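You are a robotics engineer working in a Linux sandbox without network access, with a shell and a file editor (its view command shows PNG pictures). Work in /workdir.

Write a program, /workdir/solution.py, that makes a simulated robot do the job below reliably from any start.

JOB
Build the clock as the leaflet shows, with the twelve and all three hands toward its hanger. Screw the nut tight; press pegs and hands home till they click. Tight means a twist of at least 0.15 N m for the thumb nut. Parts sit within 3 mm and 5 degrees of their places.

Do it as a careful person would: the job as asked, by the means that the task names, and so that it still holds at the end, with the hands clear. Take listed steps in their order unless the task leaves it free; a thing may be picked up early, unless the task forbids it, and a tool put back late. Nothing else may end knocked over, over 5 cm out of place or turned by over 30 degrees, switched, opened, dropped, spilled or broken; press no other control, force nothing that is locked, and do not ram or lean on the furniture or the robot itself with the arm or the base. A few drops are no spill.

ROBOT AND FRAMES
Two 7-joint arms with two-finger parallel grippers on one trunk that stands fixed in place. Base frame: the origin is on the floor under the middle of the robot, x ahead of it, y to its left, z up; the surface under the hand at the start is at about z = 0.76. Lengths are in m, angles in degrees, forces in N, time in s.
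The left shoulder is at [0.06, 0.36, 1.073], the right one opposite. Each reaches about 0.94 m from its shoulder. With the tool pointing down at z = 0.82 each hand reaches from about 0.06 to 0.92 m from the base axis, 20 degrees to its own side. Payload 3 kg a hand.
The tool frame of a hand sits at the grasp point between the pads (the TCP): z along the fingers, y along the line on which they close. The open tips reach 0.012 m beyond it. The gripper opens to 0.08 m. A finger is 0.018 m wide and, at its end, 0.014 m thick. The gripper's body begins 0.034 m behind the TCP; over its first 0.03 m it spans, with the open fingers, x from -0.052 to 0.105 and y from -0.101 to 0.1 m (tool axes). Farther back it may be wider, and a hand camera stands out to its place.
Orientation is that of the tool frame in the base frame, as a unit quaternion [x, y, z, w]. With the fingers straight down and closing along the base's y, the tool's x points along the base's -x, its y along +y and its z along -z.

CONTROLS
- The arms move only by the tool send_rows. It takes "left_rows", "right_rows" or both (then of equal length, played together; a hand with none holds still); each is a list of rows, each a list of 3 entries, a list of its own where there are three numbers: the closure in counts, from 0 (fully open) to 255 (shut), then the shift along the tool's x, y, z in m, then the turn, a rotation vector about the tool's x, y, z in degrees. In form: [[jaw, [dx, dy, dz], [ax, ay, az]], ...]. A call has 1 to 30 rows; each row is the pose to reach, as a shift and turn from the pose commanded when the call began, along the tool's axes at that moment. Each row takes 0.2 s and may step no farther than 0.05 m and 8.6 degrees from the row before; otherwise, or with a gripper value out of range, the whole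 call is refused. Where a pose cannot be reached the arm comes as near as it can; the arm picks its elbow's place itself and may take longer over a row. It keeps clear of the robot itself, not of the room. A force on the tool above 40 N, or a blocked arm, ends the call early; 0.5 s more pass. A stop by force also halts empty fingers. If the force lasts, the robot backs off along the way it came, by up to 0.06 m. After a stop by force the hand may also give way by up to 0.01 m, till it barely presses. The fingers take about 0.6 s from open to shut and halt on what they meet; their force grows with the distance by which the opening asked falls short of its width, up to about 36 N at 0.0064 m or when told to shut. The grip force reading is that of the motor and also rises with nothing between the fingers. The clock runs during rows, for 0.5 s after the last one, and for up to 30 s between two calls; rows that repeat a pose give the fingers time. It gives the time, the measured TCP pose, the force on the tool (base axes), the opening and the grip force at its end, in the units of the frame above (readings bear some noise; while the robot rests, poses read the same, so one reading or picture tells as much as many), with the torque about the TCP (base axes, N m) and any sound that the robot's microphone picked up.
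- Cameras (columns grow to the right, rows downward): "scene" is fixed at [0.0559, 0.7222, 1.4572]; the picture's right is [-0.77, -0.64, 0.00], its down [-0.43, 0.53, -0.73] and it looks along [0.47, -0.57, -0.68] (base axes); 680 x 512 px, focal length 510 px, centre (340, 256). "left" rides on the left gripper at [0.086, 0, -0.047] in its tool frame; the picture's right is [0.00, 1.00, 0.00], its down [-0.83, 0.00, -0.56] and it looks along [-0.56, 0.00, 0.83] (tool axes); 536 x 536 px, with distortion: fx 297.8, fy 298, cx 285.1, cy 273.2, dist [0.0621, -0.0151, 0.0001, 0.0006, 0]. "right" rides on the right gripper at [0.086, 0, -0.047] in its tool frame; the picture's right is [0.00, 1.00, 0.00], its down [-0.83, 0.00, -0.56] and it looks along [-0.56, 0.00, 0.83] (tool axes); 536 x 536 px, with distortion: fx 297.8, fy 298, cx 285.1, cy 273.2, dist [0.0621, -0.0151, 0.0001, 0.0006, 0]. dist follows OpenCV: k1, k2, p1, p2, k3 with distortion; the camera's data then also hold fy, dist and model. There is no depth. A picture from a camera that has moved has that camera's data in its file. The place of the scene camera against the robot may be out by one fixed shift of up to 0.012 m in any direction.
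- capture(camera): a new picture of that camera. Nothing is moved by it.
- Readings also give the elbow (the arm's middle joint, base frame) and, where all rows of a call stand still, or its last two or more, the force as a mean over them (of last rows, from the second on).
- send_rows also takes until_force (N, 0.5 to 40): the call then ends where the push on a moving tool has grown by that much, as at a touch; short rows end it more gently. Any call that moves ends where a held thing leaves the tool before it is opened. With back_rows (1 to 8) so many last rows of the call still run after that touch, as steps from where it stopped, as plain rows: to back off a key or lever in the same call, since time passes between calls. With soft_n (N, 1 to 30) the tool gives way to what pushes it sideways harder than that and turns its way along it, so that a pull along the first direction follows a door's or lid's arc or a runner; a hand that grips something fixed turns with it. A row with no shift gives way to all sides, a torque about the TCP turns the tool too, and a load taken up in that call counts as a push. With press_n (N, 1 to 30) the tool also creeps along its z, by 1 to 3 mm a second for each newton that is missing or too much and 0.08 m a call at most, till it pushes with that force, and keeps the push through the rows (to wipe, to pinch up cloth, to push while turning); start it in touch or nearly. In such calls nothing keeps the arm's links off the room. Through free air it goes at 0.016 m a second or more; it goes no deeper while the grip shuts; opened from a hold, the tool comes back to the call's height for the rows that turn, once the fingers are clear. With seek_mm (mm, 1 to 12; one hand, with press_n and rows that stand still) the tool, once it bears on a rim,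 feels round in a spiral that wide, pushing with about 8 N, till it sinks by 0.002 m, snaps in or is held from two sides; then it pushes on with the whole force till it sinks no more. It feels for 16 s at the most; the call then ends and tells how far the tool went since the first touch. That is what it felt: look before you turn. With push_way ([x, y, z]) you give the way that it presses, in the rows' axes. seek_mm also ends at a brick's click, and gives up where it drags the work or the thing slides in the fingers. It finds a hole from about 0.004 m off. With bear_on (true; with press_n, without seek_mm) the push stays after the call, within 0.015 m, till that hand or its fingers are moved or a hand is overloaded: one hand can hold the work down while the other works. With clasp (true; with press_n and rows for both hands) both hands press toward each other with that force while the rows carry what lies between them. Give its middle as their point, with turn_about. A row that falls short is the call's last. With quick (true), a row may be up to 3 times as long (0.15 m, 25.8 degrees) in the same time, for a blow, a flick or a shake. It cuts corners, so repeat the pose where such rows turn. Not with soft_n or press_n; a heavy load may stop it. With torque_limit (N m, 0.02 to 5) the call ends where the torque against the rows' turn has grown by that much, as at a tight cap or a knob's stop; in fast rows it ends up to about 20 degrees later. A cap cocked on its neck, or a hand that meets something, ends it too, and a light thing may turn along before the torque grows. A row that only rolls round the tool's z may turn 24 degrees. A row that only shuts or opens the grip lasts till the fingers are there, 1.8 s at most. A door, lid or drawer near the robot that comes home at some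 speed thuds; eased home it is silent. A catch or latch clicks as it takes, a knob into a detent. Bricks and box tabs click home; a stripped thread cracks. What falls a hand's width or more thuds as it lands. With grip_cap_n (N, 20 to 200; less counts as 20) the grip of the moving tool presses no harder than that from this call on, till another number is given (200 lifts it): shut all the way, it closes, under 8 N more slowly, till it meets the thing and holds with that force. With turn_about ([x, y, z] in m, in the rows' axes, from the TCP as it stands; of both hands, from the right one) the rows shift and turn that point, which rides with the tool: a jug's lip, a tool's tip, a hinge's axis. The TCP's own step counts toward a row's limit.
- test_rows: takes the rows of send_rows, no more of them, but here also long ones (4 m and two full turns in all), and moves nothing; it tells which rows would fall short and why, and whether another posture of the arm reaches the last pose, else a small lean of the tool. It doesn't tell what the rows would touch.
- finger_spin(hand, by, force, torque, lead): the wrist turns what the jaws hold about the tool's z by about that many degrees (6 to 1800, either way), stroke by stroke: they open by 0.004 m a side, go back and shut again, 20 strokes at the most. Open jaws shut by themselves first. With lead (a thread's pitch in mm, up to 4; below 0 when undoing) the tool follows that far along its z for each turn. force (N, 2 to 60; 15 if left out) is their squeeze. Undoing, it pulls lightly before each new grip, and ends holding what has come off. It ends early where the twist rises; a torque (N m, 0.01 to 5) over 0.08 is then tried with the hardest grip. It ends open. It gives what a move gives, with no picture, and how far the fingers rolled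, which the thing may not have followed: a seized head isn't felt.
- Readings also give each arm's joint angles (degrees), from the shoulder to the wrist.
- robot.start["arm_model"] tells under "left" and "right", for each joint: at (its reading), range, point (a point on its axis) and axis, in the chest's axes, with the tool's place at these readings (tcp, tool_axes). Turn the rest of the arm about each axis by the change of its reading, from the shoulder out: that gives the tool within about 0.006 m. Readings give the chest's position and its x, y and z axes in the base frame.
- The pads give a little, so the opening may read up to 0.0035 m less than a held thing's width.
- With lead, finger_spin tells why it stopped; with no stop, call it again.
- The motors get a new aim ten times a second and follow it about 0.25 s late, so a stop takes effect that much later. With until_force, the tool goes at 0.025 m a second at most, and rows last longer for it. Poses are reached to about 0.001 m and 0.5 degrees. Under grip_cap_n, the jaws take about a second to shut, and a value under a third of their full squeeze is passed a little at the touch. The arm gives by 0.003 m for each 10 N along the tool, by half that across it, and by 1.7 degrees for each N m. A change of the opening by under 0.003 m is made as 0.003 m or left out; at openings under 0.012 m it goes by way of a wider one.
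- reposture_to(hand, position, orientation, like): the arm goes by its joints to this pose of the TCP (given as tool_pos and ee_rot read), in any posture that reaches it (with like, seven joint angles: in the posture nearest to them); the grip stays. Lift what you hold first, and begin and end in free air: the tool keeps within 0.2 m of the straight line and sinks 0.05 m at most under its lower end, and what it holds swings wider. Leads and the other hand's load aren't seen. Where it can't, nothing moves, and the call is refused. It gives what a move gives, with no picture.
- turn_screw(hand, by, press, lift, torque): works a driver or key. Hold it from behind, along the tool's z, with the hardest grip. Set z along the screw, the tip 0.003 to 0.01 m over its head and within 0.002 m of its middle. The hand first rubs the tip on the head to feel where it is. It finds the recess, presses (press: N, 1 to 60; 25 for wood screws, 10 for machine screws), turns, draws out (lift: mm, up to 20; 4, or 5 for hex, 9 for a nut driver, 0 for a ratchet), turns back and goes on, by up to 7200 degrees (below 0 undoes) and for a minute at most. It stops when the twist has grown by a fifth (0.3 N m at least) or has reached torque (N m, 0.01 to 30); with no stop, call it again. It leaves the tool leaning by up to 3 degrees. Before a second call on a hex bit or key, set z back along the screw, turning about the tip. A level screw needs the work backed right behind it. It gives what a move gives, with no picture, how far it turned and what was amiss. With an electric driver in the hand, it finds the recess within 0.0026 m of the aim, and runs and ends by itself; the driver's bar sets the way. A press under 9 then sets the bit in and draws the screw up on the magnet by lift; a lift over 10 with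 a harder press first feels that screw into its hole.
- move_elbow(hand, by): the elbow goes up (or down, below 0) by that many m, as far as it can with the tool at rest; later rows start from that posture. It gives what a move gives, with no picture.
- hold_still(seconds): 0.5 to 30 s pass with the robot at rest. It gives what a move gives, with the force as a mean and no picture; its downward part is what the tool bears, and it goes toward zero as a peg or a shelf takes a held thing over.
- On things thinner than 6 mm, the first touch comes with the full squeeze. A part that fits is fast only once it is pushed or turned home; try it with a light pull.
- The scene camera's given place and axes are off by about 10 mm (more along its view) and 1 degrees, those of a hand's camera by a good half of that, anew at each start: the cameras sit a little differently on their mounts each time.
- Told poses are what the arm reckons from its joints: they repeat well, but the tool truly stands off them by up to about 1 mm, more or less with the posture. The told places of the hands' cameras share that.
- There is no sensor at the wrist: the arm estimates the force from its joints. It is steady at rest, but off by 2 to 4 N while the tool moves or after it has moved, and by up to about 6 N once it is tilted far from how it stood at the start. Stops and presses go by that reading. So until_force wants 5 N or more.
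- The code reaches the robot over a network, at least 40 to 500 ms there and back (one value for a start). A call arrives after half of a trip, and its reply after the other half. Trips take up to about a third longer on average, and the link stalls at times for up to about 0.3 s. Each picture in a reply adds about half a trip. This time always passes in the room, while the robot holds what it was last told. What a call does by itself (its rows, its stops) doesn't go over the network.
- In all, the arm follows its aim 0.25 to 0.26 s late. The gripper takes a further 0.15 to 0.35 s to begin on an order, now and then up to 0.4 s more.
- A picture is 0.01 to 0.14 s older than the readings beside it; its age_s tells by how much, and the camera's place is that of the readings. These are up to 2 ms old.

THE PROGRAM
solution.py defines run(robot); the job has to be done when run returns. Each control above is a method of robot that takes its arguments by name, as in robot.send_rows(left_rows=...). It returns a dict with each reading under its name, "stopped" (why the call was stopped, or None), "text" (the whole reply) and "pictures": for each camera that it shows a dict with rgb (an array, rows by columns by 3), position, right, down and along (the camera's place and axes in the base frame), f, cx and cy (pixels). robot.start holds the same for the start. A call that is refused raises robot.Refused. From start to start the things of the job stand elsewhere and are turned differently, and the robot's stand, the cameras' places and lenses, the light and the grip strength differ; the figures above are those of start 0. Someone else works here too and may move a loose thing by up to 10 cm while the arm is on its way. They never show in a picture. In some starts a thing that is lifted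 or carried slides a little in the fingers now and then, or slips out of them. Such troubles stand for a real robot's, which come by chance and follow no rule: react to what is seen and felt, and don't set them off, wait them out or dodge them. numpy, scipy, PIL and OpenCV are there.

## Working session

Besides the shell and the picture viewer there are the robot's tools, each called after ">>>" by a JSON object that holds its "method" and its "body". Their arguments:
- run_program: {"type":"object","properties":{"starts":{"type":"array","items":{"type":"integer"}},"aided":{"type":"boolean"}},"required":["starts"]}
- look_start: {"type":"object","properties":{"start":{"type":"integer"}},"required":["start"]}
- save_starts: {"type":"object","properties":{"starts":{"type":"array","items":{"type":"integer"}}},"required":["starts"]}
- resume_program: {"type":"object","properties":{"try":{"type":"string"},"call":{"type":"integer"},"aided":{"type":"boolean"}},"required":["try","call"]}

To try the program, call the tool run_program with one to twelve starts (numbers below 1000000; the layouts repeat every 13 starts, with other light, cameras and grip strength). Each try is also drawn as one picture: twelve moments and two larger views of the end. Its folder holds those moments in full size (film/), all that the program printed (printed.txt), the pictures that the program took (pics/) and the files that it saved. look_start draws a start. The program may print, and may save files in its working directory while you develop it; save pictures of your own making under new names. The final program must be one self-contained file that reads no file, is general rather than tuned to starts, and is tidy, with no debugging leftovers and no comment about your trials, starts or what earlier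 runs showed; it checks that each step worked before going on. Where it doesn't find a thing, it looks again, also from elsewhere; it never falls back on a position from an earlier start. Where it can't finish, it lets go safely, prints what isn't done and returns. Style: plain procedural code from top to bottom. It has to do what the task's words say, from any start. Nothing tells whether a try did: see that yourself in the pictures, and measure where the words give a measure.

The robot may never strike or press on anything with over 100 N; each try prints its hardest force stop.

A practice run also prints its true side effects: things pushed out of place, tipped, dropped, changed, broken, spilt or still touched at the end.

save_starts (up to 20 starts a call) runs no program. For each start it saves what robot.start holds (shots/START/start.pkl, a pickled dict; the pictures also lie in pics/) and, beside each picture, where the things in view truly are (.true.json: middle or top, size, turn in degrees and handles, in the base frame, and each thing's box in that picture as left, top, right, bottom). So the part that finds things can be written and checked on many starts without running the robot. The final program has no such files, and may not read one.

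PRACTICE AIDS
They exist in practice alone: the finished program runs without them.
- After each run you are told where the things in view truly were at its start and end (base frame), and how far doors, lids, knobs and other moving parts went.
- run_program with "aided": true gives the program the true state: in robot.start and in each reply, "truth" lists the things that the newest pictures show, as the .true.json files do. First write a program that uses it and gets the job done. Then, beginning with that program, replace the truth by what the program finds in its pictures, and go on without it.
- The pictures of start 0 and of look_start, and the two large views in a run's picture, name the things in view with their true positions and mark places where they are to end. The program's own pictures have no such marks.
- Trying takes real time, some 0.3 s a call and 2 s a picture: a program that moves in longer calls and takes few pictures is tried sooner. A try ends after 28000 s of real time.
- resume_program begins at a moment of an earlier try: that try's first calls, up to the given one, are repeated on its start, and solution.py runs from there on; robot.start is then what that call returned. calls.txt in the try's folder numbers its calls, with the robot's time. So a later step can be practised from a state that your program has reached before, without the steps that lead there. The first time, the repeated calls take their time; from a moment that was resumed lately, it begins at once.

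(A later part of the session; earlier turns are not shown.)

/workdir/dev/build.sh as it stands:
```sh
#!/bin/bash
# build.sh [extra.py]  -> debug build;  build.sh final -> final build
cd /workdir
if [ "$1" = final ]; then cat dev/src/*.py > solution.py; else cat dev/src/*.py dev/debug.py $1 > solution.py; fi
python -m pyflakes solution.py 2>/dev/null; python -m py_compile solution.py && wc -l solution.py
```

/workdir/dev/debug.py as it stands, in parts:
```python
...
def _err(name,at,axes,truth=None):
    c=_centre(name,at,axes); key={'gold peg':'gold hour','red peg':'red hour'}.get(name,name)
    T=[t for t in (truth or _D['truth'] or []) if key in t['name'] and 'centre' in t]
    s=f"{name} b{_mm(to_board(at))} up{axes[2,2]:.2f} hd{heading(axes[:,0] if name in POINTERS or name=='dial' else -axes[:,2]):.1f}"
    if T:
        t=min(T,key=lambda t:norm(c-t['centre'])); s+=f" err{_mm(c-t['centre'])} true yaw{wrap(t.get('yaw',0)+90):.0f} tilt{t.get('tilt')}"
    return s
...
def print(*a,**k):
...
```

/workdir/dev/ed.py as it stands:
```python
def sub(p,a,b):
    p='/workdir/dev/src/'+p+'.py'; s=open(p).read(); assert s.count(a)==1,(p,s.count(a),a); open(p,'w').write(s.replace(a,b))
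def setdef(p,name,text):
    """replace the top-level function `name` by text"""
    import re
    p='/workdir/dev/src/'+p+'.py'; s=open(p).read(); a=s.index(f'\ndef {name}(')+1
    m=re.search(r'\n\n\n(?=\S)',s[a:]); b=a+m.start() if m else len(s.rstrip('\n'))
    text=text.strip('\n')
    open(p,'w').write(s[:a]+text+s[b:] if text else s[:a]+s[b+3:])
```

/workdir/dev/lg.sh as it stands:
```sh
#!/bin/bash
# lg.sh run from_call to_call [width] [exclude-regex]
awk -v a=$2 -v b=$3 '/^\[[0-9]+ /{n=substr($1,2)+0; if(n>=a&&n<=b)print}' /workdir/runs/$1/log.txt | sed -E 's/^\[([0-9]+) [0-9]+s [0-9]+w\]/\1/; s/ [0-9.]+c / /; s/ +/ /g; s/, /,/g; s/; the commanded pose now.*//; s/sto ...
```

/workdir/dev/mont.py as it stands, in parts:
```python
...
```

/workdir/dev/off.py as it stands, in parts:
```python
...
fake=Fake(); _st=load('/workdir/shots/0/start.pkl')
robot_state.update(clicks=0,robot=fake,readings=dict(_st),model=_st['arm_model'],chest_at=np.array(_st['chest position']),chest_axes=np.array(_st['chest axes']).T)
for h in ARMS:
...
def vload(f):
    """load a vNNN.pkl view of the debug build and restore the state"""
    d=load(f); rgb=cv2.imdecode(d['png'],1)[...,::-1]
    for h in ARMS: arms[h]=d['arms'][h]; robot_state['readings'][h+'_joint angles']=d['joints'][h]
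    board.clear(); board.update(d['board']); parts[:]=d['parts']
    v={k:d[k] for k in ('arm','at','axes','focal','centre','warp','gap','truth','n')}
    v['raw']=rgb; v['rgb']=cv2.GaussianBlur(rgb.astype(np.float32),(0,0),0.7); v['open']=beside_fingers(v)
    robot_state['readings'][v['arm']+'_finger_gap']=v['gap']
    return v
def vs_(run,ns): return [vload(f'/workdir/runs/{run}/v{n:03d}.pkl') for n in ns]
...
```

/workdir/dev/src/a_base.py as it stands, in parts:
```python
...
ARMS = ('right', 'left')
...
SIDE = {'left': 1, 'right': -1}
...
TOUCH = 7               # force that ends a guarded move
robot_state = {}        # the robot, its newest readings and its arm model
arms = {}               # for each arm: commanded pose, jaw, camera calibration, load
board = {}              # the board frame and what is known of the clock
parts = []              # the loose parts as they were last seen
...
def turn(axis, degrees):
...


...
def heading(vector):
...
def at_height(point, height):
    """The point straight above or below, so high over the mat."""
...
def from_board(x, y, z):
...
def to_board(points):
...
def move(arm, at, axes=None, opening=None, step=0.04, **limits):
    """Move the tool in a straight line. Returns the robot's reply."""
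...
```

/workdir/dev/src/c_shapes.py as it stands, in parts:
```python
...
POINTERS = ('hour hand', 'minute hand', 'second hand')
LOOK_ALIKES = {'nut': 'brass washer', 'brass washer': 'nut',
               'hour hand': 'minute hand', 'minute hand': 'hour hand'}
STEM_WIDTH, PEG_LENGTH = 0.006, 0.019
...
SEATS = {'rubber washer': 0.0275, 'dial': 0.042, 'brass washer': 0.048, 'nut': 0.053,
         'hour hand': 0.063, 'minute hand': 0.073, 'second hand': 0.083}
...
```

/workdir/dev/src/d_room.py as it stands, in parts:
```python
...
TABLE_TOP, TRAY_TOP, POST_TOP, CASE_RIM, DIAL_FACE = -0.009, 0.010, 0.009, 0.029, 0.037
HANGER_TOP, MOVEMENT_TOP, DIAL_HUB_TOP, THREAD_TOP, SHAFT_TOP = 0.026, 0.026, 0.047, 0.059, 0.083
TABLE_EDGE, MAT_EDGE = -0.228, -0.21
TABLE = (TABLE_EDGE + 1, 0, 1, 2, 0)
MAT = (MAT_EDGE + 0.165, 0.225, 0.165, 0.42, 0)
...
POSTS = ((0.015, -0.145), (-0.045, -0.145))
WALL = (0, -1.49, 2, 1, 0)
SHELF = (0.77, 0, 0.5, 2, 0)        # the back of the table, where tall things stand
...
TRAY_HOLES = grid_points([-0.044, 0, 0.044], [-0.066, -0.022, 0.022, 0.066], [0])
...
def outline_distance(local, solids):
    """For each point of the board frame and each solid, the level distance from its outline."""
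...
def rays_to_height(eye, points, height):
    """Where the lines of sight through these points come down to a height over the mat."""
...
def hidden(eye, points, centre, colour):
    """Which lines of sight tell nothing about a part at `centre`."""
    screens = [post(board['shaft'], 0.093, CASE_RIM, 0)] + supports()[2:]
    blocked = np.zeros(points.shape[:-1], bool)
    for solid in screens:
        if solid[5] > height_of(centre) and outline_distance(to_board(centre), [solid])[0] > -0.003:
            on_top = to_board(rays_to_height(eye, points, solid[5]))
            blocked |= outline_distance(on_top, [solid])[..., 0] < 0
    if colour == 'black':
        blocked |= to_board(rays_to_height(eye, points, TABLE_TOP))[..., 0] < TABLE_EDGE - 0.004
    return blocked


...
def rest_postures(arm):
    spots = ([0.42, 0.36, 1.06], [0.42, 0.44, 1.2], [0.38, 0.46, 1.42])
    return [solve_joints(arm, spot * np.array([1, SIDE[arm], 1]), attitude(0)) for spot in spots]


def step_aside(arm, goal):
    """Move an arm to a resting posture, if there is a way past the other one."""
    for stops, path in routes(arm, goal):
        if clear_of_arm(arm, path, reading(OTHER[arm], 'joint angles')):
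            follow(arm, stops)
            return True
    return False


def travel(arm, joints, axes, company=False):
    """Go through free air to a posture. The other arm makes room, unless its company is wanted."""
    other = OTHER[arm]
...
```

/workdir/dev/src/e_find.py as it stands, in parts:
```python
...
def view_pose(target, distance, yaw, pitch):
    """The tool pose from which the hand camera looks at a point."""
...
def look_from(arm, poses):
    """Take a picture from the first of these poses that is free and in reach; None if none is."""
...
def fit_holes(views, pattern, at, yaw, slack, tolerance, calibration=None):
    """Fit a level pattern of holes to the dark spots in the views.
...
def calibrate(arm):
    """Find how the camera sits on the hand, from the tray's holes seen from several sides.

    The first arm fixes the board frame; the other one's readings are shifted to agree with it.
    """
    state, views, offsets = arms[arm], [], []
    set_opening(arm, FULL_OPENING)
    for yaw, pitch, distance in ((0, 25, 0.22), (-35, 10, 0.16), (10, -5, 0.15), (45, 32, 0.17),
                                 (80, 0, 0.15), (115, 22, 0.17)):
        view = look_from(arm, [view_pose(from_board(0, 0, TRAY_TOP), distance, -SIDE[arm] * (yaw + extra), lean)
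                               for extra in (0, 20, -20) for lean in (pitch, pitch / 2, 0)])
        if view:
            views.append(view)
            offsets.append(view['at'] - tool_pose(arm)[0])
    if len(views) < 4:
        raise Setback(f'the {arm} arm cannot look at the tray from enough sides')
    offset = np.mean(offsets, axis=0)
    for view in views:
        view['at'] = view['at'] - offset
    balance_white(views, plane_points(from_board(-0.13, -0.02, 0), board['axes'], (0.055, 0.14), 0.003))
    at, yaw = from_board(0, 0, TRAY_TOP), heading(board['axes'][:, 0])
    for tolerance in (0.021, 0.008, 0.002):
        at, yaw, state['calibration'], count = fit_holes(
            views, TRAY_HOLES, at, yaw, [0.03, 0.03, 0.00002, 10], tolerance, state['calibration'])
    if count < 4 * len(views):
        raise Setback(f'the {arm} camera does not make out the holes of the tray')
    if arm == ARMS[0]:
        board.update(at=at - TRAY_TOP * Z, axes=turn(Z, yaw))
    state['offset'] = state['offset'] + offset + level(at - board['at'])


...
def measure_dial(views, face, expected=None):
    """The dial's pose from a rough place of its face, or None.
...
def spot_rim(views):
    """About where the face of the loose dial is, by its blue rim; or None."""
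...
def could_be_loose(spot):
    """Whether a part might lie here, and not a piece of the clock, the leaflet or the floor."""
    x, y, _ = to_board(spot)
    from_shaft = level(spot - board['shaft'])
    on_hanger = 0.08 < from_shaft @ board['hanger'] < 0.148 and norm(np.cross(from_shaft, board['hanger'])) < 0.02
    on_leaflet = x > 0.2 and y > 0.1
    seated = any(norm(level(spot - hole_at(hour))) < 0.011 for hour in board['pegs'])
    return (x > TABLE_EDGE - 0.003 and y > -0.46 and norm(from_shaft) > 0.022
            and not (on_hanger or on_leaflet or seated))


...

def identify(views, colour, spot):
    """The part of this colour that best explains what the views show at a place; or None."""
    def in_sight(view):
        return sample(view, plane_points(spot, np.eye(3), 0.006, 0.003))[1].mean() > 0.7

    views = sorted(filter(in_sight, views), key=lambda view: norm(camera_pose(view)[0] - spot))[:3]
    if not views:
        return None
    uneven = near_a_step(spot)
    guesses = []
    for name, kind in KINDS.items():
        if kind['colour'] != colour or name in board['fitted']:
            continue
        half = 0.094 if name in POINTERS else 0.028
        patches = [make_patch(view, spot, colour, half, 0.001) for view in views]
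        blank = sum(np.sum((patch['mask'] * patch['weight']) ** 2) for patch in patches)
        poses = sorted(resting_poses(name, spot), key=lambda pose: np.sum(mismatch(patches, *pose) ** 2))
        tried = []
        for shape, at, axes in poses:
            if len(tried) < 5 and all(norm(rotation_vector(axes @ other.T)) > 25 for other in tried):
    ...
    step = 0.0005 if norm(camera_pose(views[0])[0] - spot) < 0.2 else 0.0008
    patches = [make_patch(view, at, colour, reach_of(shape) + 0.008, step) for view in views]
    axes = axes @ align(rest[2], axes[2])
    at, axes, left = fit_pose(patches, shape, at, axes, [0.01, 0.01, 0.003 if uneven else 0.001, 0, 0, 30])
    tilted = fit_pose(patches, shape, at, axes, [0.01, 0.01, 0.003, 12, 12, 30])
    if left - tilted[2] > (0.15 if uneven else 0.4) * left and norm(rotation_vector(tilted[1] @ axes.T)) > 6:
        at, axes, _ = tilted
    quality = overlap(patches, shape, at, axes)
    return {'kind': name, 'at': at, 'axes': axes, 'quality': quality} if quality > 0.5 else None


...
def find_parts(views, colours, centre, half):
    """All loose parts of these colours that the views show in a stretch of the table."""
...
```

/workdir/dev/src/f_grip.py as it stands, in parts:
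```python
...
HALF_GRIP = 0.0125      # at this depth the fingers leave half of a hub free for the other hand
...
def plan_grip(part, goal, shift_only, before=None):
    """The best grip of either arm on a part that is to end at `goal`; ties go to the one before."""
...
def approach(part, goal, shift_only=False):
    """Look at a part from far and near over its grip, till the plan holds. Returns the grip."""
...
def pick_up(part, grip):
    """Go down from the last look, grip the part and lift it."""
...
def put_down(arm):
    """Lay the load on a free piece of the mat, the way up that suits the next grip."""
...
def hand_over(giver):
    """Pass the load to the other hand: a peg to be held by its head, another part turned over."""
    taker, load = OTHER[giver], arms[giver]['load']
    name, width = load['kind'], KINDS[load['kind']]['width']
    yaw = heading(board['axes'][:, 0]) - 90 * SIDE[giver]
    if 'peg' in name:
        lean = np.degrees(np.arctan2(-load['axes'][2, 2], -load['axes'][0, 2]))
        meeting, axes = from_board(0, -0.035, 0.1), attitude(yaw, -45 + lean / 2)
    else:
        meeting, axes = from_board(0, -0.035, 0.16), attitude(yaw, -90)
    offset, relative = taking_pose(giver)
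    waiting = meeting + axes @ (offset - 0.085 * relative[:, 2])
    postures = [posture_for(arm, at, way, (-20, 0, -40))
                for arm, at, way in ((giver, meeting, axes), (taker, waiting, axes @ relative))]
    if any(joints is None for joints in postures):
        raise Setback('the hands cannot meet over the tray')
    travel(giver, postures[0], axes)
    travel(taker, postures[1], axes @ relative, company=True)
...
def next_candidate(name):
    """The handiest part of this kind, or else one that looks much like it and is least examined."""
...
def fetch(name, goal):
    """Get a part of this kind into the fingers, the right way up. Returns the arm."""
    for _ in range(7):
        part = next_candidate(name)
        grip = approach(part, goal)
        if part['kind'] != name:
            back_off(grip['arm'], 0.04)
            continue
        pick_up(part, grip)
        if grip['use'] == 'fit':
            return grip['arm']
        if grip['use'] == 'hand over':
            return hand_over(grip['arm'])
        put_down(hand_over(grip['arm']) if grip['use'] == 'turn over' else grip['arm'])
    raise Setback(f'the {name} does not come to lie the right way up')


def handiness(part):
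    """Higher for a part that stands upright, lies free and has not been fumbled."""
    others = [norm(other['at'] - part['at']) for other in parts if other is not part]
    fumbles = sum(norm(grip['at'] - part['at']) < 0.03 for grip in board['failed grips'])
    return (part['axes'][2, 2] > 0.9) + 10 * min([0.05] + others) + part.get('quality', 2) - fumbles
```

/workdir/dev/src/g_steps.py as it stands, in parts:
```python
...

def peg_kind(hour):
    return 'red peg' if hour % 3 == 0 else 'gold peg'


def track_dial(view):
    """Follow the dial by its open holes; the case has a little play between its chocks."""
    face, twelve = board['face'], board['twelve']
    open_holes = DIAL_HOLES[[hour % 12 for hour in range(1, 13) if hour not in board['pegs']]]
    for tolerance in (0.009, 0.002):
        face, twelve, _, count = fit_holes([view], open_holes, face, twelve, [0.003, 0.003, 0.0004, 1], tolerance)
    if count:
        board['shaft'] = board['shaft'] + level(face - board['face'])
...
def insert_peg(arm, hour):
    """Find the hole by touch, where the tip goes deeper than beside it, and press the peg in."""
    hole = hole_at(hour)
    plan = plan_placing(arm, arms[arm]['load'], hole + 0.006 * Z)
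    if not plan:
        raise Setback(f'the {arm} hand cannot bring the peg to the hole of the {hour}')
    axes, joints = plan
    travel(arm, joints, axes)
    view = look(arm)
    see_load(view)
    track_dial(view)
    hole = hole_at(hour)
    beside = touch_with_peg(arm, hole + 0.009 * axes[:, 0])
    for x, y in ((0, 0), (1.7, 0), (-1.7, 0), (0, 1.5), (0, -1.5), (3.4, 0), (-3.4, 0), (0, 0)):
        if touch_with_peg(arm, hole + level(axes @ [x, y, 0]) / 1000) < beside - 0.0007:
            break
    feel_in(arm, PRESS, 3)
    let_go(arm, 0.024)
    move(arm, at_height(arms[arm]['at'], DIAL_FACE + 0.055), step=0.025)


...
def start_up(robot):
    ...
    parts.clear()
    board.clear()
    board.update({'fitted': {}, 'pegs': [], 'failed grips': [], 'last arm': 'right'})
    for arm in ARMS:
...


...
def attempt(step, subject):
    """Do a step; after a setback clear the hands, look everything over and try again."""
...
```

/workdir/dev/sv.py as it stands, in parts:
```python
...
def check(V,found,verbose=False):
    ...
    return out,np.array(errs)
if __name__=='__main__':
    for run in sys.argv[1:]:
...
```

View /tmp/o.png

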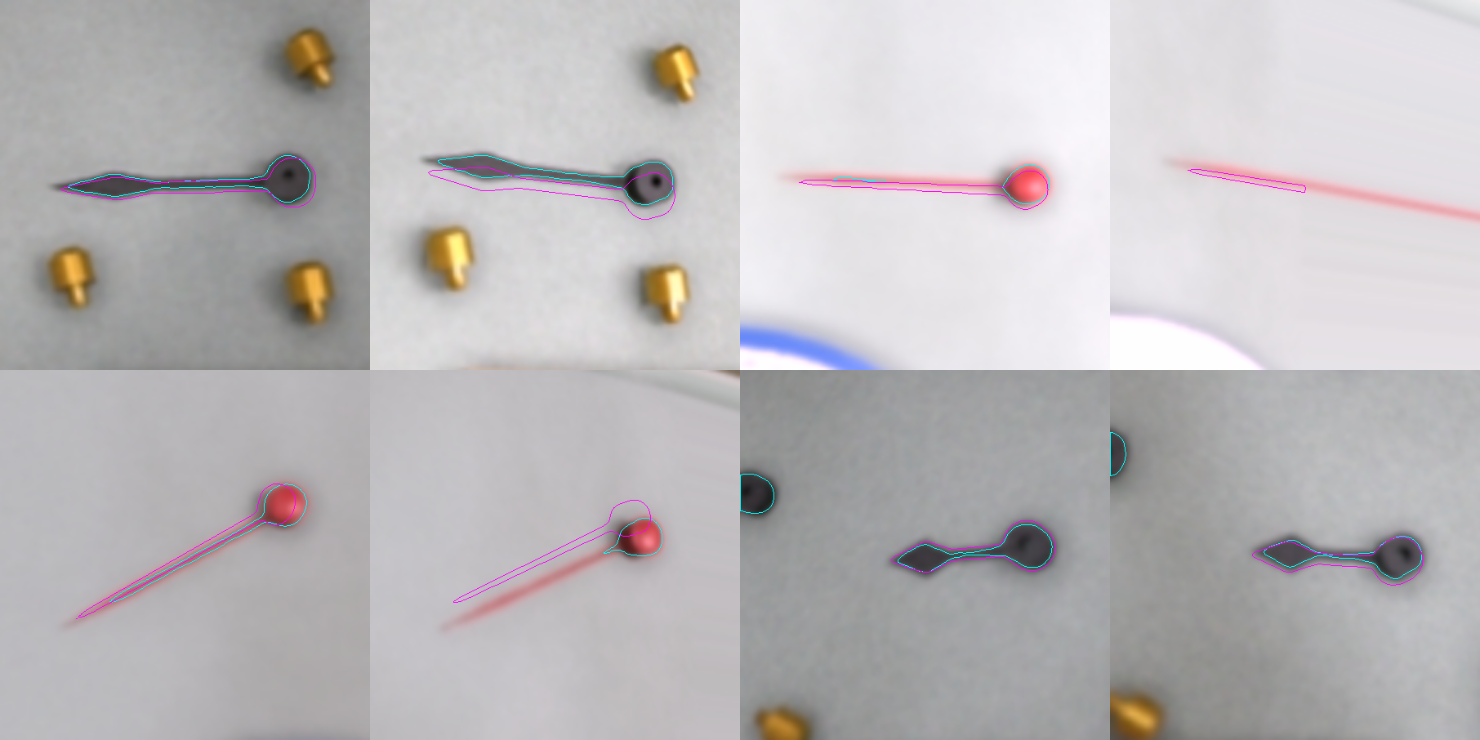

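```bash
cd /workdir/dev; cat > t1.py <<'E'
from off import *
for run in ('027_start6','027_start12','027_start1','027_start7','024_start2'):
    V=vs_(run,range(2,19))
    for arm in ARMS:
        st=arms[arm]; C=[v for v in V if v['arm']==arm and v['n']<=13]; S=[v for v in V if v['arm']==arm and 13<v['n']]
        for v in C: v['at']=v['at']-st['offset']
        print(run,arm,len(C),'was',(st['calibration']*[1e3,1e3,1e3,1,1,1]).round(2),round(heading(board['axes'][:,0]),2))
        for tag,W,ys,y0 in (('+survey',C+S,10,heading(board['axes'][:,0])),('yaw0',C,0.05,0)):
            if tag=='+survey' and arm=='left': continue
            at,yaw=from_board(0,0,TRAY_TOP),y0; cal=st['calibration']; keep=cal.copy()
            for tol in (0.008,0.002):
                at,yaw,st['calibration'],n=fit_holes(W,TRAY_HOLES,at,yaw,[.03,.03,.00002,ys],tol,st['calibration'])
            print('     ',tag,(st['calibration']*[1e3,1e3,1e3,1,1,1]).round(2),round(yaw,2),at,n); st['calibration']=keep
E
python t1.py 2>&1 | sed 's/np.float64//g'
```

```text
027_start6 right 6 was [ 0.28  1.71 -8.83  0.48 -0.05 -0.89] 0.98
      +survey [ 0.37  2.49 -8.83  0.26 -0.08 -0.03] 0.09 [ 0.63   -0.1251  0.779 ] 69
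      yaw0 [ 0.13  2.01 -9.    0.09  0.   -0.04] 0.05 [ 0.63   -0.1251  0.779 ] 47
027_start6 left 6 was [-0.72 -2.21 10.48 -0.29  0.06 -0.19] 0.98
      yaw0 [-0.72 -2.09 10.46 -0.35  0.06 -0.03] 0.01 [ 0.63   -0.1249  0.779 ] 48
027_start12 right 6 was [-7.94  0.89  4.99 -0.21 -0.73 -0.57] 0.1
      +survey [-7.94  1.04  5.19 -0.18 -0.76 -0.52] 0.04 [ 0.5293 -0.2247  0.779 ] 70
      yaw0 [-7.94  0.91  4.99 -0.25 -0.73 -0.49] 0.0 [ 0.5293 -0.2247  0.779 ] 47
027_start12 left 6 was [-5.03  7.13  4.98 -1.01 -0.15  1.66] 0.1
      yaw0 [-4.83  7.04  5.49 -0.16 -0.25  0.23] -0.03 [ 0.5293 -0.2248  0.779 ] 39
027_start1 right 6 was [-1.16 -3.98 -8.11  0.43 -0.07  0.33] 0.52
      +survey [-0.62 -3.87 -7.82  0.22 -0.26  0.76] 0.04 [ 0.6299 -0.1253  0.7789] 97
      yaw0 [-1.11 -3.88 -8.1   0.2  -0.08  0.77] 0.03 [ 0.6299 -0.1253  0.7789] 66
027_start1 left 6 was [ 5.11  5.47 -5.64 -0.33  0.51  0.66] 0.52
      yaw0 [ 5.12  5.37 -5.62 -0.26  0.51  0.51] -0.01 [ 0.63   -0.1252  0.779 ] 66
027_start7 right 6 was [-2.48 -4.57  0.64  0.83  0.96 -0.89] 0.67
      +survey [-2.03 -4.1   0.88  0.64  0.81 -0.29] 0.04 [ 0.63   -0.1251  0.779 ] 85
      yaw0 [-2.43 -4.37  0.65  0.56  0.96 -0.33] 0.04 [ 0.6301 -0.1251  0.779 ] 58
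027_start7 left 6 was [ 0.34 -8.48 -2.4  -0.55  0.02 -0.15] 0.67
      yaw0 [ 0.36 -8.4  -2.39 -0.6   0.01 -0.03] 0.01 [ 0.6301 -0.1252  0.779 ] 60
024_start2 right 6 was [-2.17  1.07 -0.96  0.14  0.78  0.01] -0.23
      +survey [-1.9   0.86 -0.79  0.17  0.68 -0.17] -0.06 [ 0.6301 -0.1759  0.7789] 74
      yaw0 [-2.16  1.04 -0.94  0.25  0.78 -0.19] -0.01 [ 0.6301 -0.1759  0.779 ] 50
024_start2 left 6 was [ 4.25 -1.69 -9.43 -0.12  0.3   0.36] -0.23
      yaw0 [ 4.25 -1.76 -9.44 -0.09  0.31  0.27] -0.01 [ 0.6301 -0.1759  0.779 ] 54
```

```bash
cd /workdir/dev; cat > e1.py <<'E'
from ed import *
sub('d_room',"""TABLE_EDGE, MAT_EDGE = -0.228, -0.21
TABLE = (TABLE_EDGE + 1, 0, 1, 2, 0)""","""TABLE_EDGE, TABLE_END, MAT_EDGE = -0.228, -0.388, -0.21
TABLE = (TABLE_EDGE + 1, TABLE_END + 1, 1, 1, 0)""")
sub('d_room',"WALL = (0, -1.49, 2, 1, 0)","WALL = (0, -1.43, 2, 1, 0)")
sub('d_room',"""        blocked |= to_board(rays_to_height(eye, points, TABLE_TOP))[..., 0] < TABLE_EDGE - 0.004
""","""        blocked |= outline_distance(to_board(rays_to_height(eye, points, TABLE_TOP)), [TABLE])[..., 0] > 0.002
""")
sub('d_room',"[0.42, 0.44, 1.2], [0.38, 0.46, 1.42])","[0.42, 0.39, 1.22], [0.36, 0.39, 1.42])")
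sub('e_find',"x > TABLE_EDGE - 0.003 and y > -0.46","x > TABLE_EDGE - 0.003 and y > TABLE_END")
sub('e_find',"""    for yaw, pitch, distance in ((0, 25, 0.22), (-35, 10, 0.16), (10, -5, 0.15), (45, 32, 0.17),
                                 (80, 0, 0.15), (115, 22, 0.17)):
        view = look_from(arm, [view_pose(from_board(0, 0, TRAY_TOP), distance, -SIDE[arm] * (yaw + extra), lean)
                               for extra in (0, 20, -20) for lean in (pitch, pitch / 2, 0)])
""","""    for aside, yaw, pitch, distance in ((0.13, 0, 25, 0.24), (-0.13, 0, 25, 0.24), (0, -35, 10, 0.16),
                                        (0, 10, -5, 0.15), (0, 45, 32, 0.17), (0, 80, 0, 0.15), (0, 115, 22, 0.17)):
        target = from_board(0, aside if arm == ARMS[0] else max(aside, 0), TRAY_TOP)
        view = look_from(arm, [view_pose(target, distance, -SIDE[arm] * (yaw + extra), lean)
                               for extra in (0, 20, -20) for lean in (pitch, pitch / 2, 0)])
""")
sub('e_find',"""    for tolerance in (0.021, 0.008, 0.002):
        at, yaw, state['calibration'], count = fit_holes(
            views, TRAY_HOLES, at, yaw, [0.03, 0.03, 0.00002, 10], tolerance, state['calibration'])""",
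"""    slack = [0.03, 0.03, 0.00002, 10 if arm == ARMS[0] else 0.02]
    for tolerance in (0.021, 0.008, 0.002):
        at, yaw, state['calibration'], count = fit_holes(
            views, TRAY_HOLES, at, yaw, slack, tolerance, state['calibration'])""")
sub('e_find',"""        if kind['colour'] != colour or name in board['fitted']:""","""        if kind['colour'] != colour or not still_loose(name):""")
sub('e_find',"""def identify(""","""def peg_kind(hour):
    return 'red peg' if hour % 3 == 0 else 'gold peg'


def still_loose(name):
    if 'peg' in name:
        return any(peg_kind(hour) == name for hour in range(1, 13) if hour not in board['pegs'])
    return name not in board['fitted']


def identify(""")
setdef('g_steps','peg_kind','')
sub('e_find',"""    return {'kind': name, 'at': at, 'axes': axes, 'quality': quality} if quality > 0.5 else None""",
"""    enough = 0.33 if name in POINTERS else 0.5        # thin blades fade in a far picture
    return {'kind': name, 'at': at, 'axes': axes, 'quality': quality} if quality > enough else None""")
sub('c_shapes',"""               'hour hand': 'minute hand', 'minute hand': 'hour hand'}""","""               'hour hand': 'minute hand', 'minute hand': 'hour hand',
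               'red peg': 'second hand', 'second hand': 'red peg'}""")
sub('f_grip',"""        part = next_candidate(name)
        grip = approach(part, goal)
""","""        part = next_candidate(name)
        board['tried places'].append(part['at'])
        grip = approach(part, goal)
""")
sub('f_grip',"""    fumbles = sum(norm(grip['at'] - part['at']) < 0.03 for grip in board['failed grips'])
    return (part['axes'][2, 2] > 0.9) + 10 * min([0.05] + others) + part.get('quality', 2) - fumbles""",
"""    visits = sum(norm(spot - part['at']) < 0.008 for spot in board['tried places'])
    return (part['axes'][2, 2] > 0.9) / 2 + 10 * min([0.05] + others) + 2 * part.get('quality', 2) - visits""")
sub('f_grip',"lies free and has not been fumbled.","lies free and has not been tried in vain.")
sub('g_steps',"'failed grips': [], 'last arm'","'failed grips': [], 'tried places': [], 'last arm'")
sub('f_grip',"from_board(0, -0.035, 0.16)","from_board(0, 0.04, 0.16)")
E
python e1.py; cat > t2.py <<'E'
from off import *
from sv import check
import multiprocessing as mp
def one(run):
    V=vs_(run,range(14,19)); board.setdefault('tried places',[])
    W=vs_(run,range(2,19)); board['tried places']=[]
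    # repair the old calibration
    for arm in ARMS:
        st=arms[arm]; C=[v for v in W if v['arm']==arm and v['n']<=13]
        for v in C: v['at']=v['at']-st['offset']
        at,yaw=from_board(0,0,TRAY_TOP),0
        for tol in (0.008,0.002): at,yaw,st['calibration'],n=fit_holes(C,TRAY_HOLES,at,yaw,[.03,.03,.00002,.02],tol,st['calibration'])
    board['axes']=np.eye(3); board['hanger']=X; board['shaft']=from_board(-.06,.225,0)
    parts.clear(); f=spot_rim(V); p=measure_dial(V,f); parts.append(dict(kind="dial",at=p[0],axes=p[1]))
    found=find_parts(V, ('gold', 'red', 'black'), from_board(0.03, 0.17, 0), (0.28, 0.64)); parts.extend(found)
    out,e=check(V,found)
    for h in ARMS: robot_state['readings'][h+'_joint angles']=rest_postures(h)[0]
    g=[]
    for p in parts:
        try:
            r=plan_grip(p,board['shaft']+(0.072*X+.043*Z if 'peg' in p['kind'] else 0),False)
            if r['cost']>5: g.append(f"{p['kind']}{(to_board(p['at'])*1000).round()[:2]}{r['use']}{r['cost']:.0f}")
        except Setback as s: g.append(f"!!{p['kind']}{(to_board(p['at'])*1000).round()}")
    pickle.dump((board,parts,arms),open(f'/tmp/sv_{run}.pkl','wb'))
    return f"{run} n{len(found)} "+' | '.join(out)+'\n      '+', '.join(g)
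runs='021_start0 027_start1 024_start2 021_start3 022_start4 024_start5 027_start6 027_start7 021_start8 023_start9 022_start10 022_start11 027_start12'.split()
if __name__=='__main__':
    with mp.Pool(4) as P:
        for s in P.map(one,runs): print(s.replace('  ',' ').replace('.]',']').replace('. ',' '))
E
nproc; time python t2.py
```

```text
2
021_start0 n20 gold peg/gold peg b[  4 -237  -3] tilt180/90 e[1.4 1.8 1.2] q0.76 | gold peg/gold peg b[ -88 -102  6] tilt180/90 e[1.1 1.1 1 ] q0.76 | gold peg/gold peg b[160 90 -3] tilt180/90 e[-0.5 1.8 0.9] q0.72 | ?second hand b[-201 542  7] tilt0 q0.80 | ?hour hand b[-211  99  4] tilt0 q0.77 | ?minute hand b[-169 -10  5] tilt0 q0.66 | ?hour hand b[174 307 -1] tilt90 q0.44 | ?hour hand b[181 322 -4] tilt0 q0.49
   gold peg[  4 -237]shift6, gold peg[ -88 -102]shift7, gold peg[160 90]shift11, red peg[71 69]shift10, second hand[-201 542]shift10, !!hour hand[174 307 -1], !!hour hand[181 322 -4]
027_start1 n20 ?second hand b[-191 559  5] tilt0 q0.76 | ?hour hand b[-64 195  8] tilt90 q0.37 | ?minute hand b[-154 -13  5] tilt0 q0.68 | hour hand/clock dial b[-41 597 14] tilt0/0 e[6 4.2 5.1] q0.49
   gold peg[-228 277]shift11, gold peg[-71  1]hand over13, red peg[ 30 101]shift16, red peg[151 21]shift12, red peg[ 137 -199]shift8, !!hour hand[-64 195  8], !!hour hand[-41 597 14]
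024_start2 n21 gold peg/gold peg b[-207 171  5] tilt180/90 e[-1.2 -2.9 1.9] q0.78 | gold peg/gold peg b[ 63 -89  5] tilt180/90 e[-2.6 -1.3 1.4] q0.82 | gold peg/gold peg b[-20 339  6] tilt180/90 e[ 0.6 -2.7 2.3] q0.80 | ?second hand b[-135 611  5] tilt0 q0.76 | ?hour hand b[-63 195  8] tilt90 q0.38 | ?hour hand b[-199 307  4] tilt0 q0.77 | ?minute hand b[-194 -36  5] tilt0 q0.71 | ?hour hand b[187 320 -1] tilt90 q0.45 | ?hour hand b[194 333 -5] tilt0 q0.49
   gold peg[-207 171]shift6, gold peg[ 63 -89]shift8, gold peg[-20 339]shift7, red peg[146 -67]shift8, red peg[161 37]hand over5, !!hour hand[-63 195  8], !!hour hand[187 320 -1], !!hour hand[194 333 -5]
021_start3 n22 gold peg/gold peg b[112 235  6] tilt180/90 e[ 0.6 -3.1 1.3] q0.76 | ?second hand b[-119 357  7] tilt0 q0.77 | ?hour hand b[-61 196  8] tilt90 q0.35 | ?minute hand b[-125 -20  5] tilt0 q0.74 | ?hour hand b[-208 259  6] tilt0 q0.81 | ?hour hand b[181 304 -1] tilt90 q0.45 | ?hour hand b[188 285 -1] tilt90 q0.42 | ?hour hand b[173 410 -1] tilt90 q0.34
   gold peg[112 235]shift8, red peg[ -10 -101]shift8, red peg[ 90 -30]shift8, !!hour hand[-61 196  8], !!hour hand[181 304 -1], !!hour hand[188 285 -1], !!hour hand[173 410 -1]
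022_start4 n21 ?hour hand b[181 309 -2] tilt90 q0.41 | ?hour hand b[187 285 -4] tilt0 q0.45 | ?minute hand b[-59 251  8] tilt90 q0.33
   gold peg[-224  96]shift11, gold peg[  3 -204]hand over12, gold peg[-76  3]shift21, gold peg[157 100]hand over8, red peg[152 60]shift10, red peg[ -64 -213]shift8, !!hour hand[181 309 -2], !!hour hand[187 285 -4], !!minute hand[-59 251  8]
024_start5 n20 ?second hand b[-191 456  6] tilt0 q0.78 | ?minute hand b[-62 192  8] tilt90 q0.35 | ?minute hand b[-126 -21  5] tilt0 q0.78 | ?hour hand b[-126  84  5] tilt0 q0.78 | hour hand/clock dial b[-17 454 13] tilt0/0 e[4.3 7.6 3.8] q0.46
   gold peg[-222 241]shift14, gold peg[128 -50]shift11, gold peg[-91 -2]shift8, red peg[-94 -34]hand over6, !!minute hand[-62 192  8], !!hour hand[-17 454 13]
027_start6 n22 red peg/red peg b[141 46 -2] tilt90/90 e[-2.9 1.2 0 ] q0.81 | ?red peg b[-135 610  6] tilt180 q0.88 | ?minute hand b[-125 -20  5] tilt0 q0.77 | ?hour hand b[-125  85  5] tilt0 q0.80 | ?hour hand b[192 316 -1] tilt90 q0.43 | ?hour hand b[ 13 514 16] tilt90 q0.33 | ?hour hand b[ 7 497 17] tilt90 q0.34 | ?minute hand b[-60 249  8] tilt90 q0.37
   gold peg[-92 -14]hand over5, red peg[141 46]shift15, red peg[-135 610]shift6, !!hour hand[192 316 -1], !!hour hand[ 13 514 16], !!hour hand[ 7 497 17], !!minute hand[-60 249  8]
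027_start7 n20 nut/nut b[-125 -202  1] tilt17/30 e[-0.7 -0 -0.4] q0.92 | ?second hand b[-224 453  -2] tilt90 q0.72 | ?hour hand b[-63 196  8] tilt90 q0.38 | ?hour hand b[195 409 -1] tilt90 q0.35
   nut[-125 -202]shift8, gold peg[94 47]shift10, gold peg[ 28 -210]shift7, red peg[136 247]hand over18, red peg[153 -10]hand over5, second hand[-224 453]shift15, !!hour hand[-63 196  8], !!hour hand[195 409 -1]
021_start8 n21 gold peg/gold peg b[-159 -34  6] tilt180/90 e[-1.7 0.7 0.7] q0.77 | ?second hand b[-193 548  5] tilt0 q0.80 | ?hour hand b[-63 195  8] tilt90 q0.37 | ?hour hand b[-125  84  5] tilt0 q0.81 | ?hour hand b[176 255 -1] tilt90 q0.43 | ?hour hand b[-220 162  -1] tilt90 q0.61 | ?hour hand b[182 241 -4] tilt0 q0.48
   gold peg[-159 -34]shift6, red peg[138 64]shift13, !!hour hand[-63 195  8], !!hour hand[176 255 -1], hour hand[-220 162]shift11, !!hour hand[182 241 -4]
023_start9 n20 gold peg/gold peg b[106 229  7] tilt180/90 e[-0 -1.6 3.8] q0.77 | gold peg/gold peg b[27 95 7] tilt172/90 e[-0.9 -1.9 3.4] q0.82 | ?second hand b[-181 429  6] tilt0 q0.77 | ?hour hand b[-63 196  8] tilt90 q0.36 | ?minute hand b[-125 -19  5] tilt0 q0.72 | ?hour hand b[197 301 -1] tilt90 q0.45
   gold peg[ -65 -108]shift8, gold peg[106 229]shift8, gold peg[ 85 -71]shift8, gold peg[27 95]shift9, red peg[-84 -28]shift9, red peg[154 66]hand over7, red peg[138 -7]hand over9, !!hour hand[-63 196  8], !!hour hand[197 301 -1]
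022_start10 n21 gold peg/gold peg b[ -45 -104  6] tilt180/90 e[1.2 1.2 1.8] q0.82 | ?second hand b[-161 589  5] tilt0 q0.78 | ?hour hand b[-62 195  8] tilt90 q0.39 | ?minute hand b[-163 -29  5] tilt0 q0.76 | ?hour hand b[-124  85  5] tilt0 q0.79 | ?hour hand b[193 134 -1] tilt90 q0.37 | hour hand/clock dial b[-19 457 17] tilt90/0 e[2.5 9.8 4.1] q0.39
   gold peg[-222 108]shift12, gold peg[140 -26]shift9, gold peg[ -45 -104]shift6, gold peg[  2 -215]shift6, red peg[ 94 202]hand over6, red peg[ 88 -63]shift7, !!hour hand[-62 195  8], !!hour hand[193 134 -1], hour hand[-19 457]shift13
022_start11 n22 gold peg/gold peg b[164 88 -3] tilt180/90 e[ 1 -2.5 1.6] q0.76 | gold peg/gold peg b[-144 -18  6] tilt180/90 e[-0.3 1.9 1 ] q0.78 | ?minute hand b[-60 193  8] tilt90 q0.34 | ?hour hand b[174 282 -1] tilt90 q0.44 | hour hand/clock dial b[-34 462 17] tilt90/0 e[-9.1 2.9 3.3] q0.36 | ?hour hand b[182 269 -4] tilt0 q0.47
   gold peg[164 88]shift13, gold peg[-144 -18]shift6, !!minute hand[-60 193  8], !!hour hand[174 282 -1], minute hand[-220  -9]shift11, hour hand[-34 462]shift19, !!hour hand[182 269 -4]
027_start12 n18 gold peg/gold peg b[76 36 6] tilt180/90 e[-0.9 2.1 2.6] q0.75 | ?second hand b[-150 566  5] tilt0 q0.71 | ?minute hand b[-125 -20  5] tilt0 q0.78 | ?hour hand b[-125  85  5] tilt0 q0.80
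   gold peg[76 36]shift6, red peg[105 122]hand over6, red peg[171 35]hand over6, red peg[-187 255]shift9
real	6m36.005s
user	12m50.562s
sys	0m5.675s
```

```bash
cd /workdir; for s in 12 1; do a=$(grep "screw_nut" runs/027_start$s/log.txt | head -1 | sed -E 's/^\[([0-9]+).*/\1/'); b=$(grep "set_peg 1 " runs/027_start$s/log.txt | head -1 | sed -E 's/^\[([0-9]+).*/\1/'); echo == $s;  dev/lg.sh 027_start$s $a $b 170 "prior|look_again|plan_grip|survey|step_aside|locate|attempt|track|seen_on|pick_up" | sed -E 's/true yaw/ty/; s/\{.press_n.: 22,.seek_mm.: 3\}/SEEK/; s/ F \[[^]]*\]//; s/the (right|left) tool went since the first touch//'; done; dev/lg.sh 027_start1 135 165 250 "prior|look_again|plan_grip|survey|step_aside|locate|attempt|track"
```

```text
== 12
156 see_load v44 right hold[-16.0,-0.0,9.5] ax[-1. -0. -0.] red peg b[-0.2,-17.9,105.2] up0.71 hd-90.3 err[0.1,-0.1,1.7] ty24 tilt44
163 hand_over v45 right left
165 see_load v46 left hold[0.3,-0.6,9.6] ax[-0.01 -0. -1. ] red peg b[11.6,227.1,83.2] up1.00 hd9.5 err[-2.5,-0.6,-0.4] ty-27 tilt1
168 left {uf6} [0.5483,0.0069,0.8282] gap 0.0127 ["TOUCH r5
171 left {uf6} [0.5421,0.0008,0.8281] gap 0.0127 ["TOUCH r4
174 left {uf6} [0.5423,0.0023,0.828] gap 0.0127 ["TOUCH r4
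177 left {uf6} [0.5403,-0.0004,0.8275] gap 0.0127 ["TOUCH r5
180 left {uf6} [0.5423,0.0002,0.828] gap 0.0127 ["TOUCH r4
183 left {uf6} [0.5403,0.0018,0.8282] gap 0.0127 ["TOUCH r5
186 left {uf6} [0.5443,0.0033,0.8282] gap 0.0127 ["TOUCH r5
189 left {uf6} [0.5386,-0.0007,0.8281] gap 0.0127 ["TOUCH r5
192 left {uf6} [0.5411,0.0,0.8288] gap 0.0127 ["TOUCH r4
193 left SEEK [0.5405,0.0001,0.8181] gap 0.0127 [': [-0.0003,0.0,-0.0081]','heard: snap',
207 see_load v49 right hold[-0.1,0.2,9.5] ax[ 0.02 -0. -1. ] gold peg b[2.1,190.7,82.3] up1.00 hd112.9 err[-0.9,1.0,0.8] ty-75 tilt0
210 right {uf6} [0.5369,-0.043,0.8291] gap 0.0125 ["TOUCH r5
213 right {uf6} [0.5333,-0.0345,0.83] gap 0.0125 ["TOUCH r4
216 right {uf6} [0.5335,-0.0352,0.8283] gap 0.0125 ["TOUCH r5
217 right SEEK [0.5333,-0.0348,0.8219] gap 0.0125 [': [-0.0004,0.0004,-0.0058]','heard:
== 1
158 right {uf7} [0.5359,-0.2854,0.7839] gap 0.0126 ["TOUCH r4
160 put_down v43 right None
173 see_load v46 right hold[-16.0,0.0,7.2] ax[-1. 0. 0.] red peg b[-0.4,-18.9,106.5] up0.71 hd-89.4 err[-0.2,-1.6,1.0] ty-80 tilt44
180 hand_over v47 right left
182 see_load v48 left hold[-0.0,-0.1,8.8] ax[-0. 0. -1.] red peg b[16.1,225.4,84.6] up1.00 hd-118.3 err[-1.0,-0.7,0.1] ty-136 tilt1
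185 left {uf6} [0.6517,0.1053,0.8279] gap 0.0129 ["TOUCH r4
188 left {uf6} [0.644,0.1002,0.8271] gap 0.0129 ["TOUCH r5
189 left SEEK [0.6439,0.1004,0.8183] gap 0.0129 [': [-0.0002,0.0002,-0.0079]','heard: sna
203 see_load v51 right hold[-0.6,0.0,8.0] ax[ 0.02 -0. -1. ] gold peg b[5.6,190.1,85.4] up1.00 hd121.7 err[-1.1,0.9,-0.2] ty30 tilt0
206 right {uf6} [0.639,0.056,0.8269] gap 0.0129 ["TOUCH r5
209 right {uf6} [0.6351,0.0645,0.826] gap 0.0129 ["TOUCH r5
210 right SEEK [0.6327,0.0647,0.8183] gap 0.0129 [': [-0.0023,0.0002,-0.0072]','heard: 
137 finger_spin right {} [0.5711,0.0987,0.8369] F [1.4,-0.4,-0.8] gap 0.0411 ['fingers rolled: 1070.0','strokes: 7']
138 finger_spin right {} [0.5718,0.0992,0.8351] F [-1.0,-1.1,-1.7] gap 0.0411 ['fingers rolled: 900.0','strokes: 6']
139 finger_spin right {} [0.5724,0.0987,0.8345] F [-0.1,0.2,0.7] gap 0.0405 ['fingers rolled: 184.0','strokes: 4','stopped: the twist at the wrist rose to the torque asked for']
146 seen_on_shaft v41 nut b[-55.5,224.4,56.6] up1.00 hd-130.8 err[0.5,-1.3,3.5] true yaw-20 tilt0
155 pick_up v43 right shift gap 0.0126
158 right {uf7} [0.5359,-0.2854,0.7839] F [-1.4,-0.6,0.4] gap 0.0126 ["TOUCH r4
160 put_down v43 right None
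```

```bash
cd /workdir; for r in 027_start1 027_start6 027_start12 024_start2; do a=$(grep "fit_washer brass" runs/$r/log.txt | head -1 | sed -E 's/^\[([0-9]+).*/\1/'); b=$(grep "screw_nut" runs/$r/log.txt | head -1 | sed -E 's/^\[([0-9]+).*/\1/'); echo == $r;  dev/lg.sh $r $a $b 150 "prior|look_again|plan_grip|survey|step_aside|locate|attempt|track|seen_on|pick_up" | sed -E 's/true yaw/ty/; s/ F \[[^]]*\]//'; done
```

```text
== 027_start1
128 see_load v38 right hold[-0.4,0.0,8.9] ax[-0.05 -0. -1. ] nut b[-57.4,225.8,108.2] up1.00 hd-95.6 err[0.6,-1.0,2.2] ty-2 tilt1
133 right {uf6} [0.5712,0.0997,0.8425] gap 0.0258 ["TOUCH r11
137 finger_spin right {} [0.5711,0.0987,0.8369] gap 0.0411 ['fingers rolled: 1070.0','strokes: 7']
138 finger_spin right {} [0.5718,0.0992,0.8351] gap 0.0411 ['fingers rolled: 900.0','strokes: 6']
139 finger_spin right {} [0.5724,0.0987,0.8345] gap 0.0405 ['fingers rolled: 184.0','strokes: 4','stopped: the twist at the wrist ros
== 027_start6
138 see_load v38 right hold[-0.7,-0.1,8.4] ax[-0.03 -0. -1. ] nut b[-56.1,227.2,109.9] up1.00 hd-92.4 err[0.0,0.3,0.9] ty-171 tilt0
143 right {uf6} [0.5718,0.0999,0.8413] gap 0.0255 ["TOUCH r11
145 right {uf6} [0.5718,0.099,0.8415] gap 0.0255 ["TOUCH r4
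147 right {uf6} [0.572,0.1007,0.8413] gap 0.0255 ["TOUCH r4
149 right {uf6} [0.5729,0.0996,0.8414] gap 0.0255 ["TOUCH r4
151 right {uf6} [0.571,0.1003,0.8409] gap 0.0255 ["TOUCH r4
152 right {uf6} [0.5711,0.1003,0.836] gap 0.0255 ["TOUCH r2
153 finger_spin right {} [0.5713,0.0992,0.8342] gap 0.0409 ['fingers rolled: 1070.0','strokes: 7']
154 finger_spin right {} [0.571,0.099,0.8329] gap 0.0406 ['fingers rolled: 900.0','strokes: 6']
155 finger_spin right {} [0.5713,0.0991,0.8325] gap 0.0409 ['fingers rolled: 209.0','strokes: 4','stopped: the twist at the wrist ros
== 027_start12
125 see_load v38 right hold[-0.1,0.1,9.1] ax[-0. 0. -1.] nut b[-60.1,225.4,107.7] up1.00 hd64.7 err[-0.2,-0.4,0.7] ty-80 tilt0
130 right {uf6} [0.4698,0.0006,0.8415] gap 0.0257 ["TOUCH r11
134 finger_spin right {} [0.4702,-0.0,0.8346] gap 0.0408 ['fingers rolled: 1090.0','strokes: 7']
135 finger_spin right {} [0.4705,-0.0008,0.8337] gap 0.0406 ['fingers rolled: 900.0','strokes: 6']
136 finger_spin right {} [0.4702,-0.0004,0.8333] gap 0.0399 ['fingers rolled: 141.0','strokes: 3','stopped: the twist at the wrist ro
== 024_start2
143 see_load v42 right hold[-0.1,-0.1,9.0] ax[-0.02 0. -1. ] nut b[-60.1,225.3,108.1] up1.00 hd-109.1 err[0.9,-0.4,1.0] ty-56 tilt0
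148 right {uf6} [0.5717,0.0503,0.8419] gap 0.0255 ["TOUCH r11
151 right {uf6} [0.5711,0.049,0.8367] gap 0.0255 ["TOUCH r1
152 finger_spin right {} [0.5723,0.0494,0.8368] gap 0.0394 ['fingers rolled: 1060.0','strokes: 7']
153 finger_spin right {} [0.5734,0.0496,0.8361] gap 0.0394 ['fingers rolled: 900.0','strokes: 6']
154 finger_spin right {} [0.5722,0.0476,0.8364] gap 0.0394 ['fingers rolled: 404.0','strokes: 8','stopped: the twist at the wrist ro
```

```bash
cd /workdir/dev; cat > e1.py <<'E'
from ed import *
sub('e_find',"""    enough = 0.33 if name in POINTERS else 0.5        # thin blades fade in a far picture
    return {'kind': name, 'at': at, 'axes': axes, 'quality': quality} if quality > enough else None""","""    return {'kind': name, 'at': at, 'axes': axes, 'quality': quality} if quality > 0.5 else None""")
sub('g_steps',"((0, 0), (1.7, 0), (-1.7, 0), (0, 1.5), (0, -1.5), (3.4, 0), (-3.4, 0), (0, 0))","((0, 0), (1.5, 0), (-1.5, 0), (0, 1.3), (0, -1.3), (3, 0), (-3, 0), (0, 0))")
sub('g_steps',"beside - 0.0007","beside - 0.00045")
sub('g_steps',"""            return True
    return False


def turn_nut_over""","""            return True
        move(arm, at_height(board['shaft'], SEATS['nut'] + 0.0105), step=0.003, until_force=TOUCH)
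    return False


def turn_nut_over""")
E
python e1.py; cat > x5.py <<'E'

def spoil(name,again):
    if again: return
    part=next_candidate(name); g=approach(part,board['shaft'])
    g['at']=part['at']-g['axes']@[0,0,HALF_GRIP]
    pick_up(part,g); put_down(hand_over(g['arm']))
def mend(name,again):
    put_down(fetch(name,board['shaft']))
_lo=lower_onto_shaft
def lower_onto_shaft(arm,h):
    off={'dial':7,'hour hand':12,'minute hand':-7,'second hand':8}.get(arms[arm]['load']['kind'],0)
    keep=board['hanger']; board['hanger']=turn(Z,off)@keep
    try: _lo(arm,h)
    finally: board['hanger']=keep
def _run(robot):
    start_up(robot)
    attempt(take_stock,None)
    for s in ((spoil,'minute hand'),(spoil,'second hand'),(spoil,'nut'),(fit_washer,'rubber washer'),(fit_dial,'dial'),(fit_washer,'brass washer'),(screw_nut,'nut'),*((press_hand,n) for n in POINTERS)):
        if not attempt(*s): break
    attempt(draw_back,None)
ATTEMPTS=4
E
./build.sh dev/x5.py
```

```text
2139 solution.py
```

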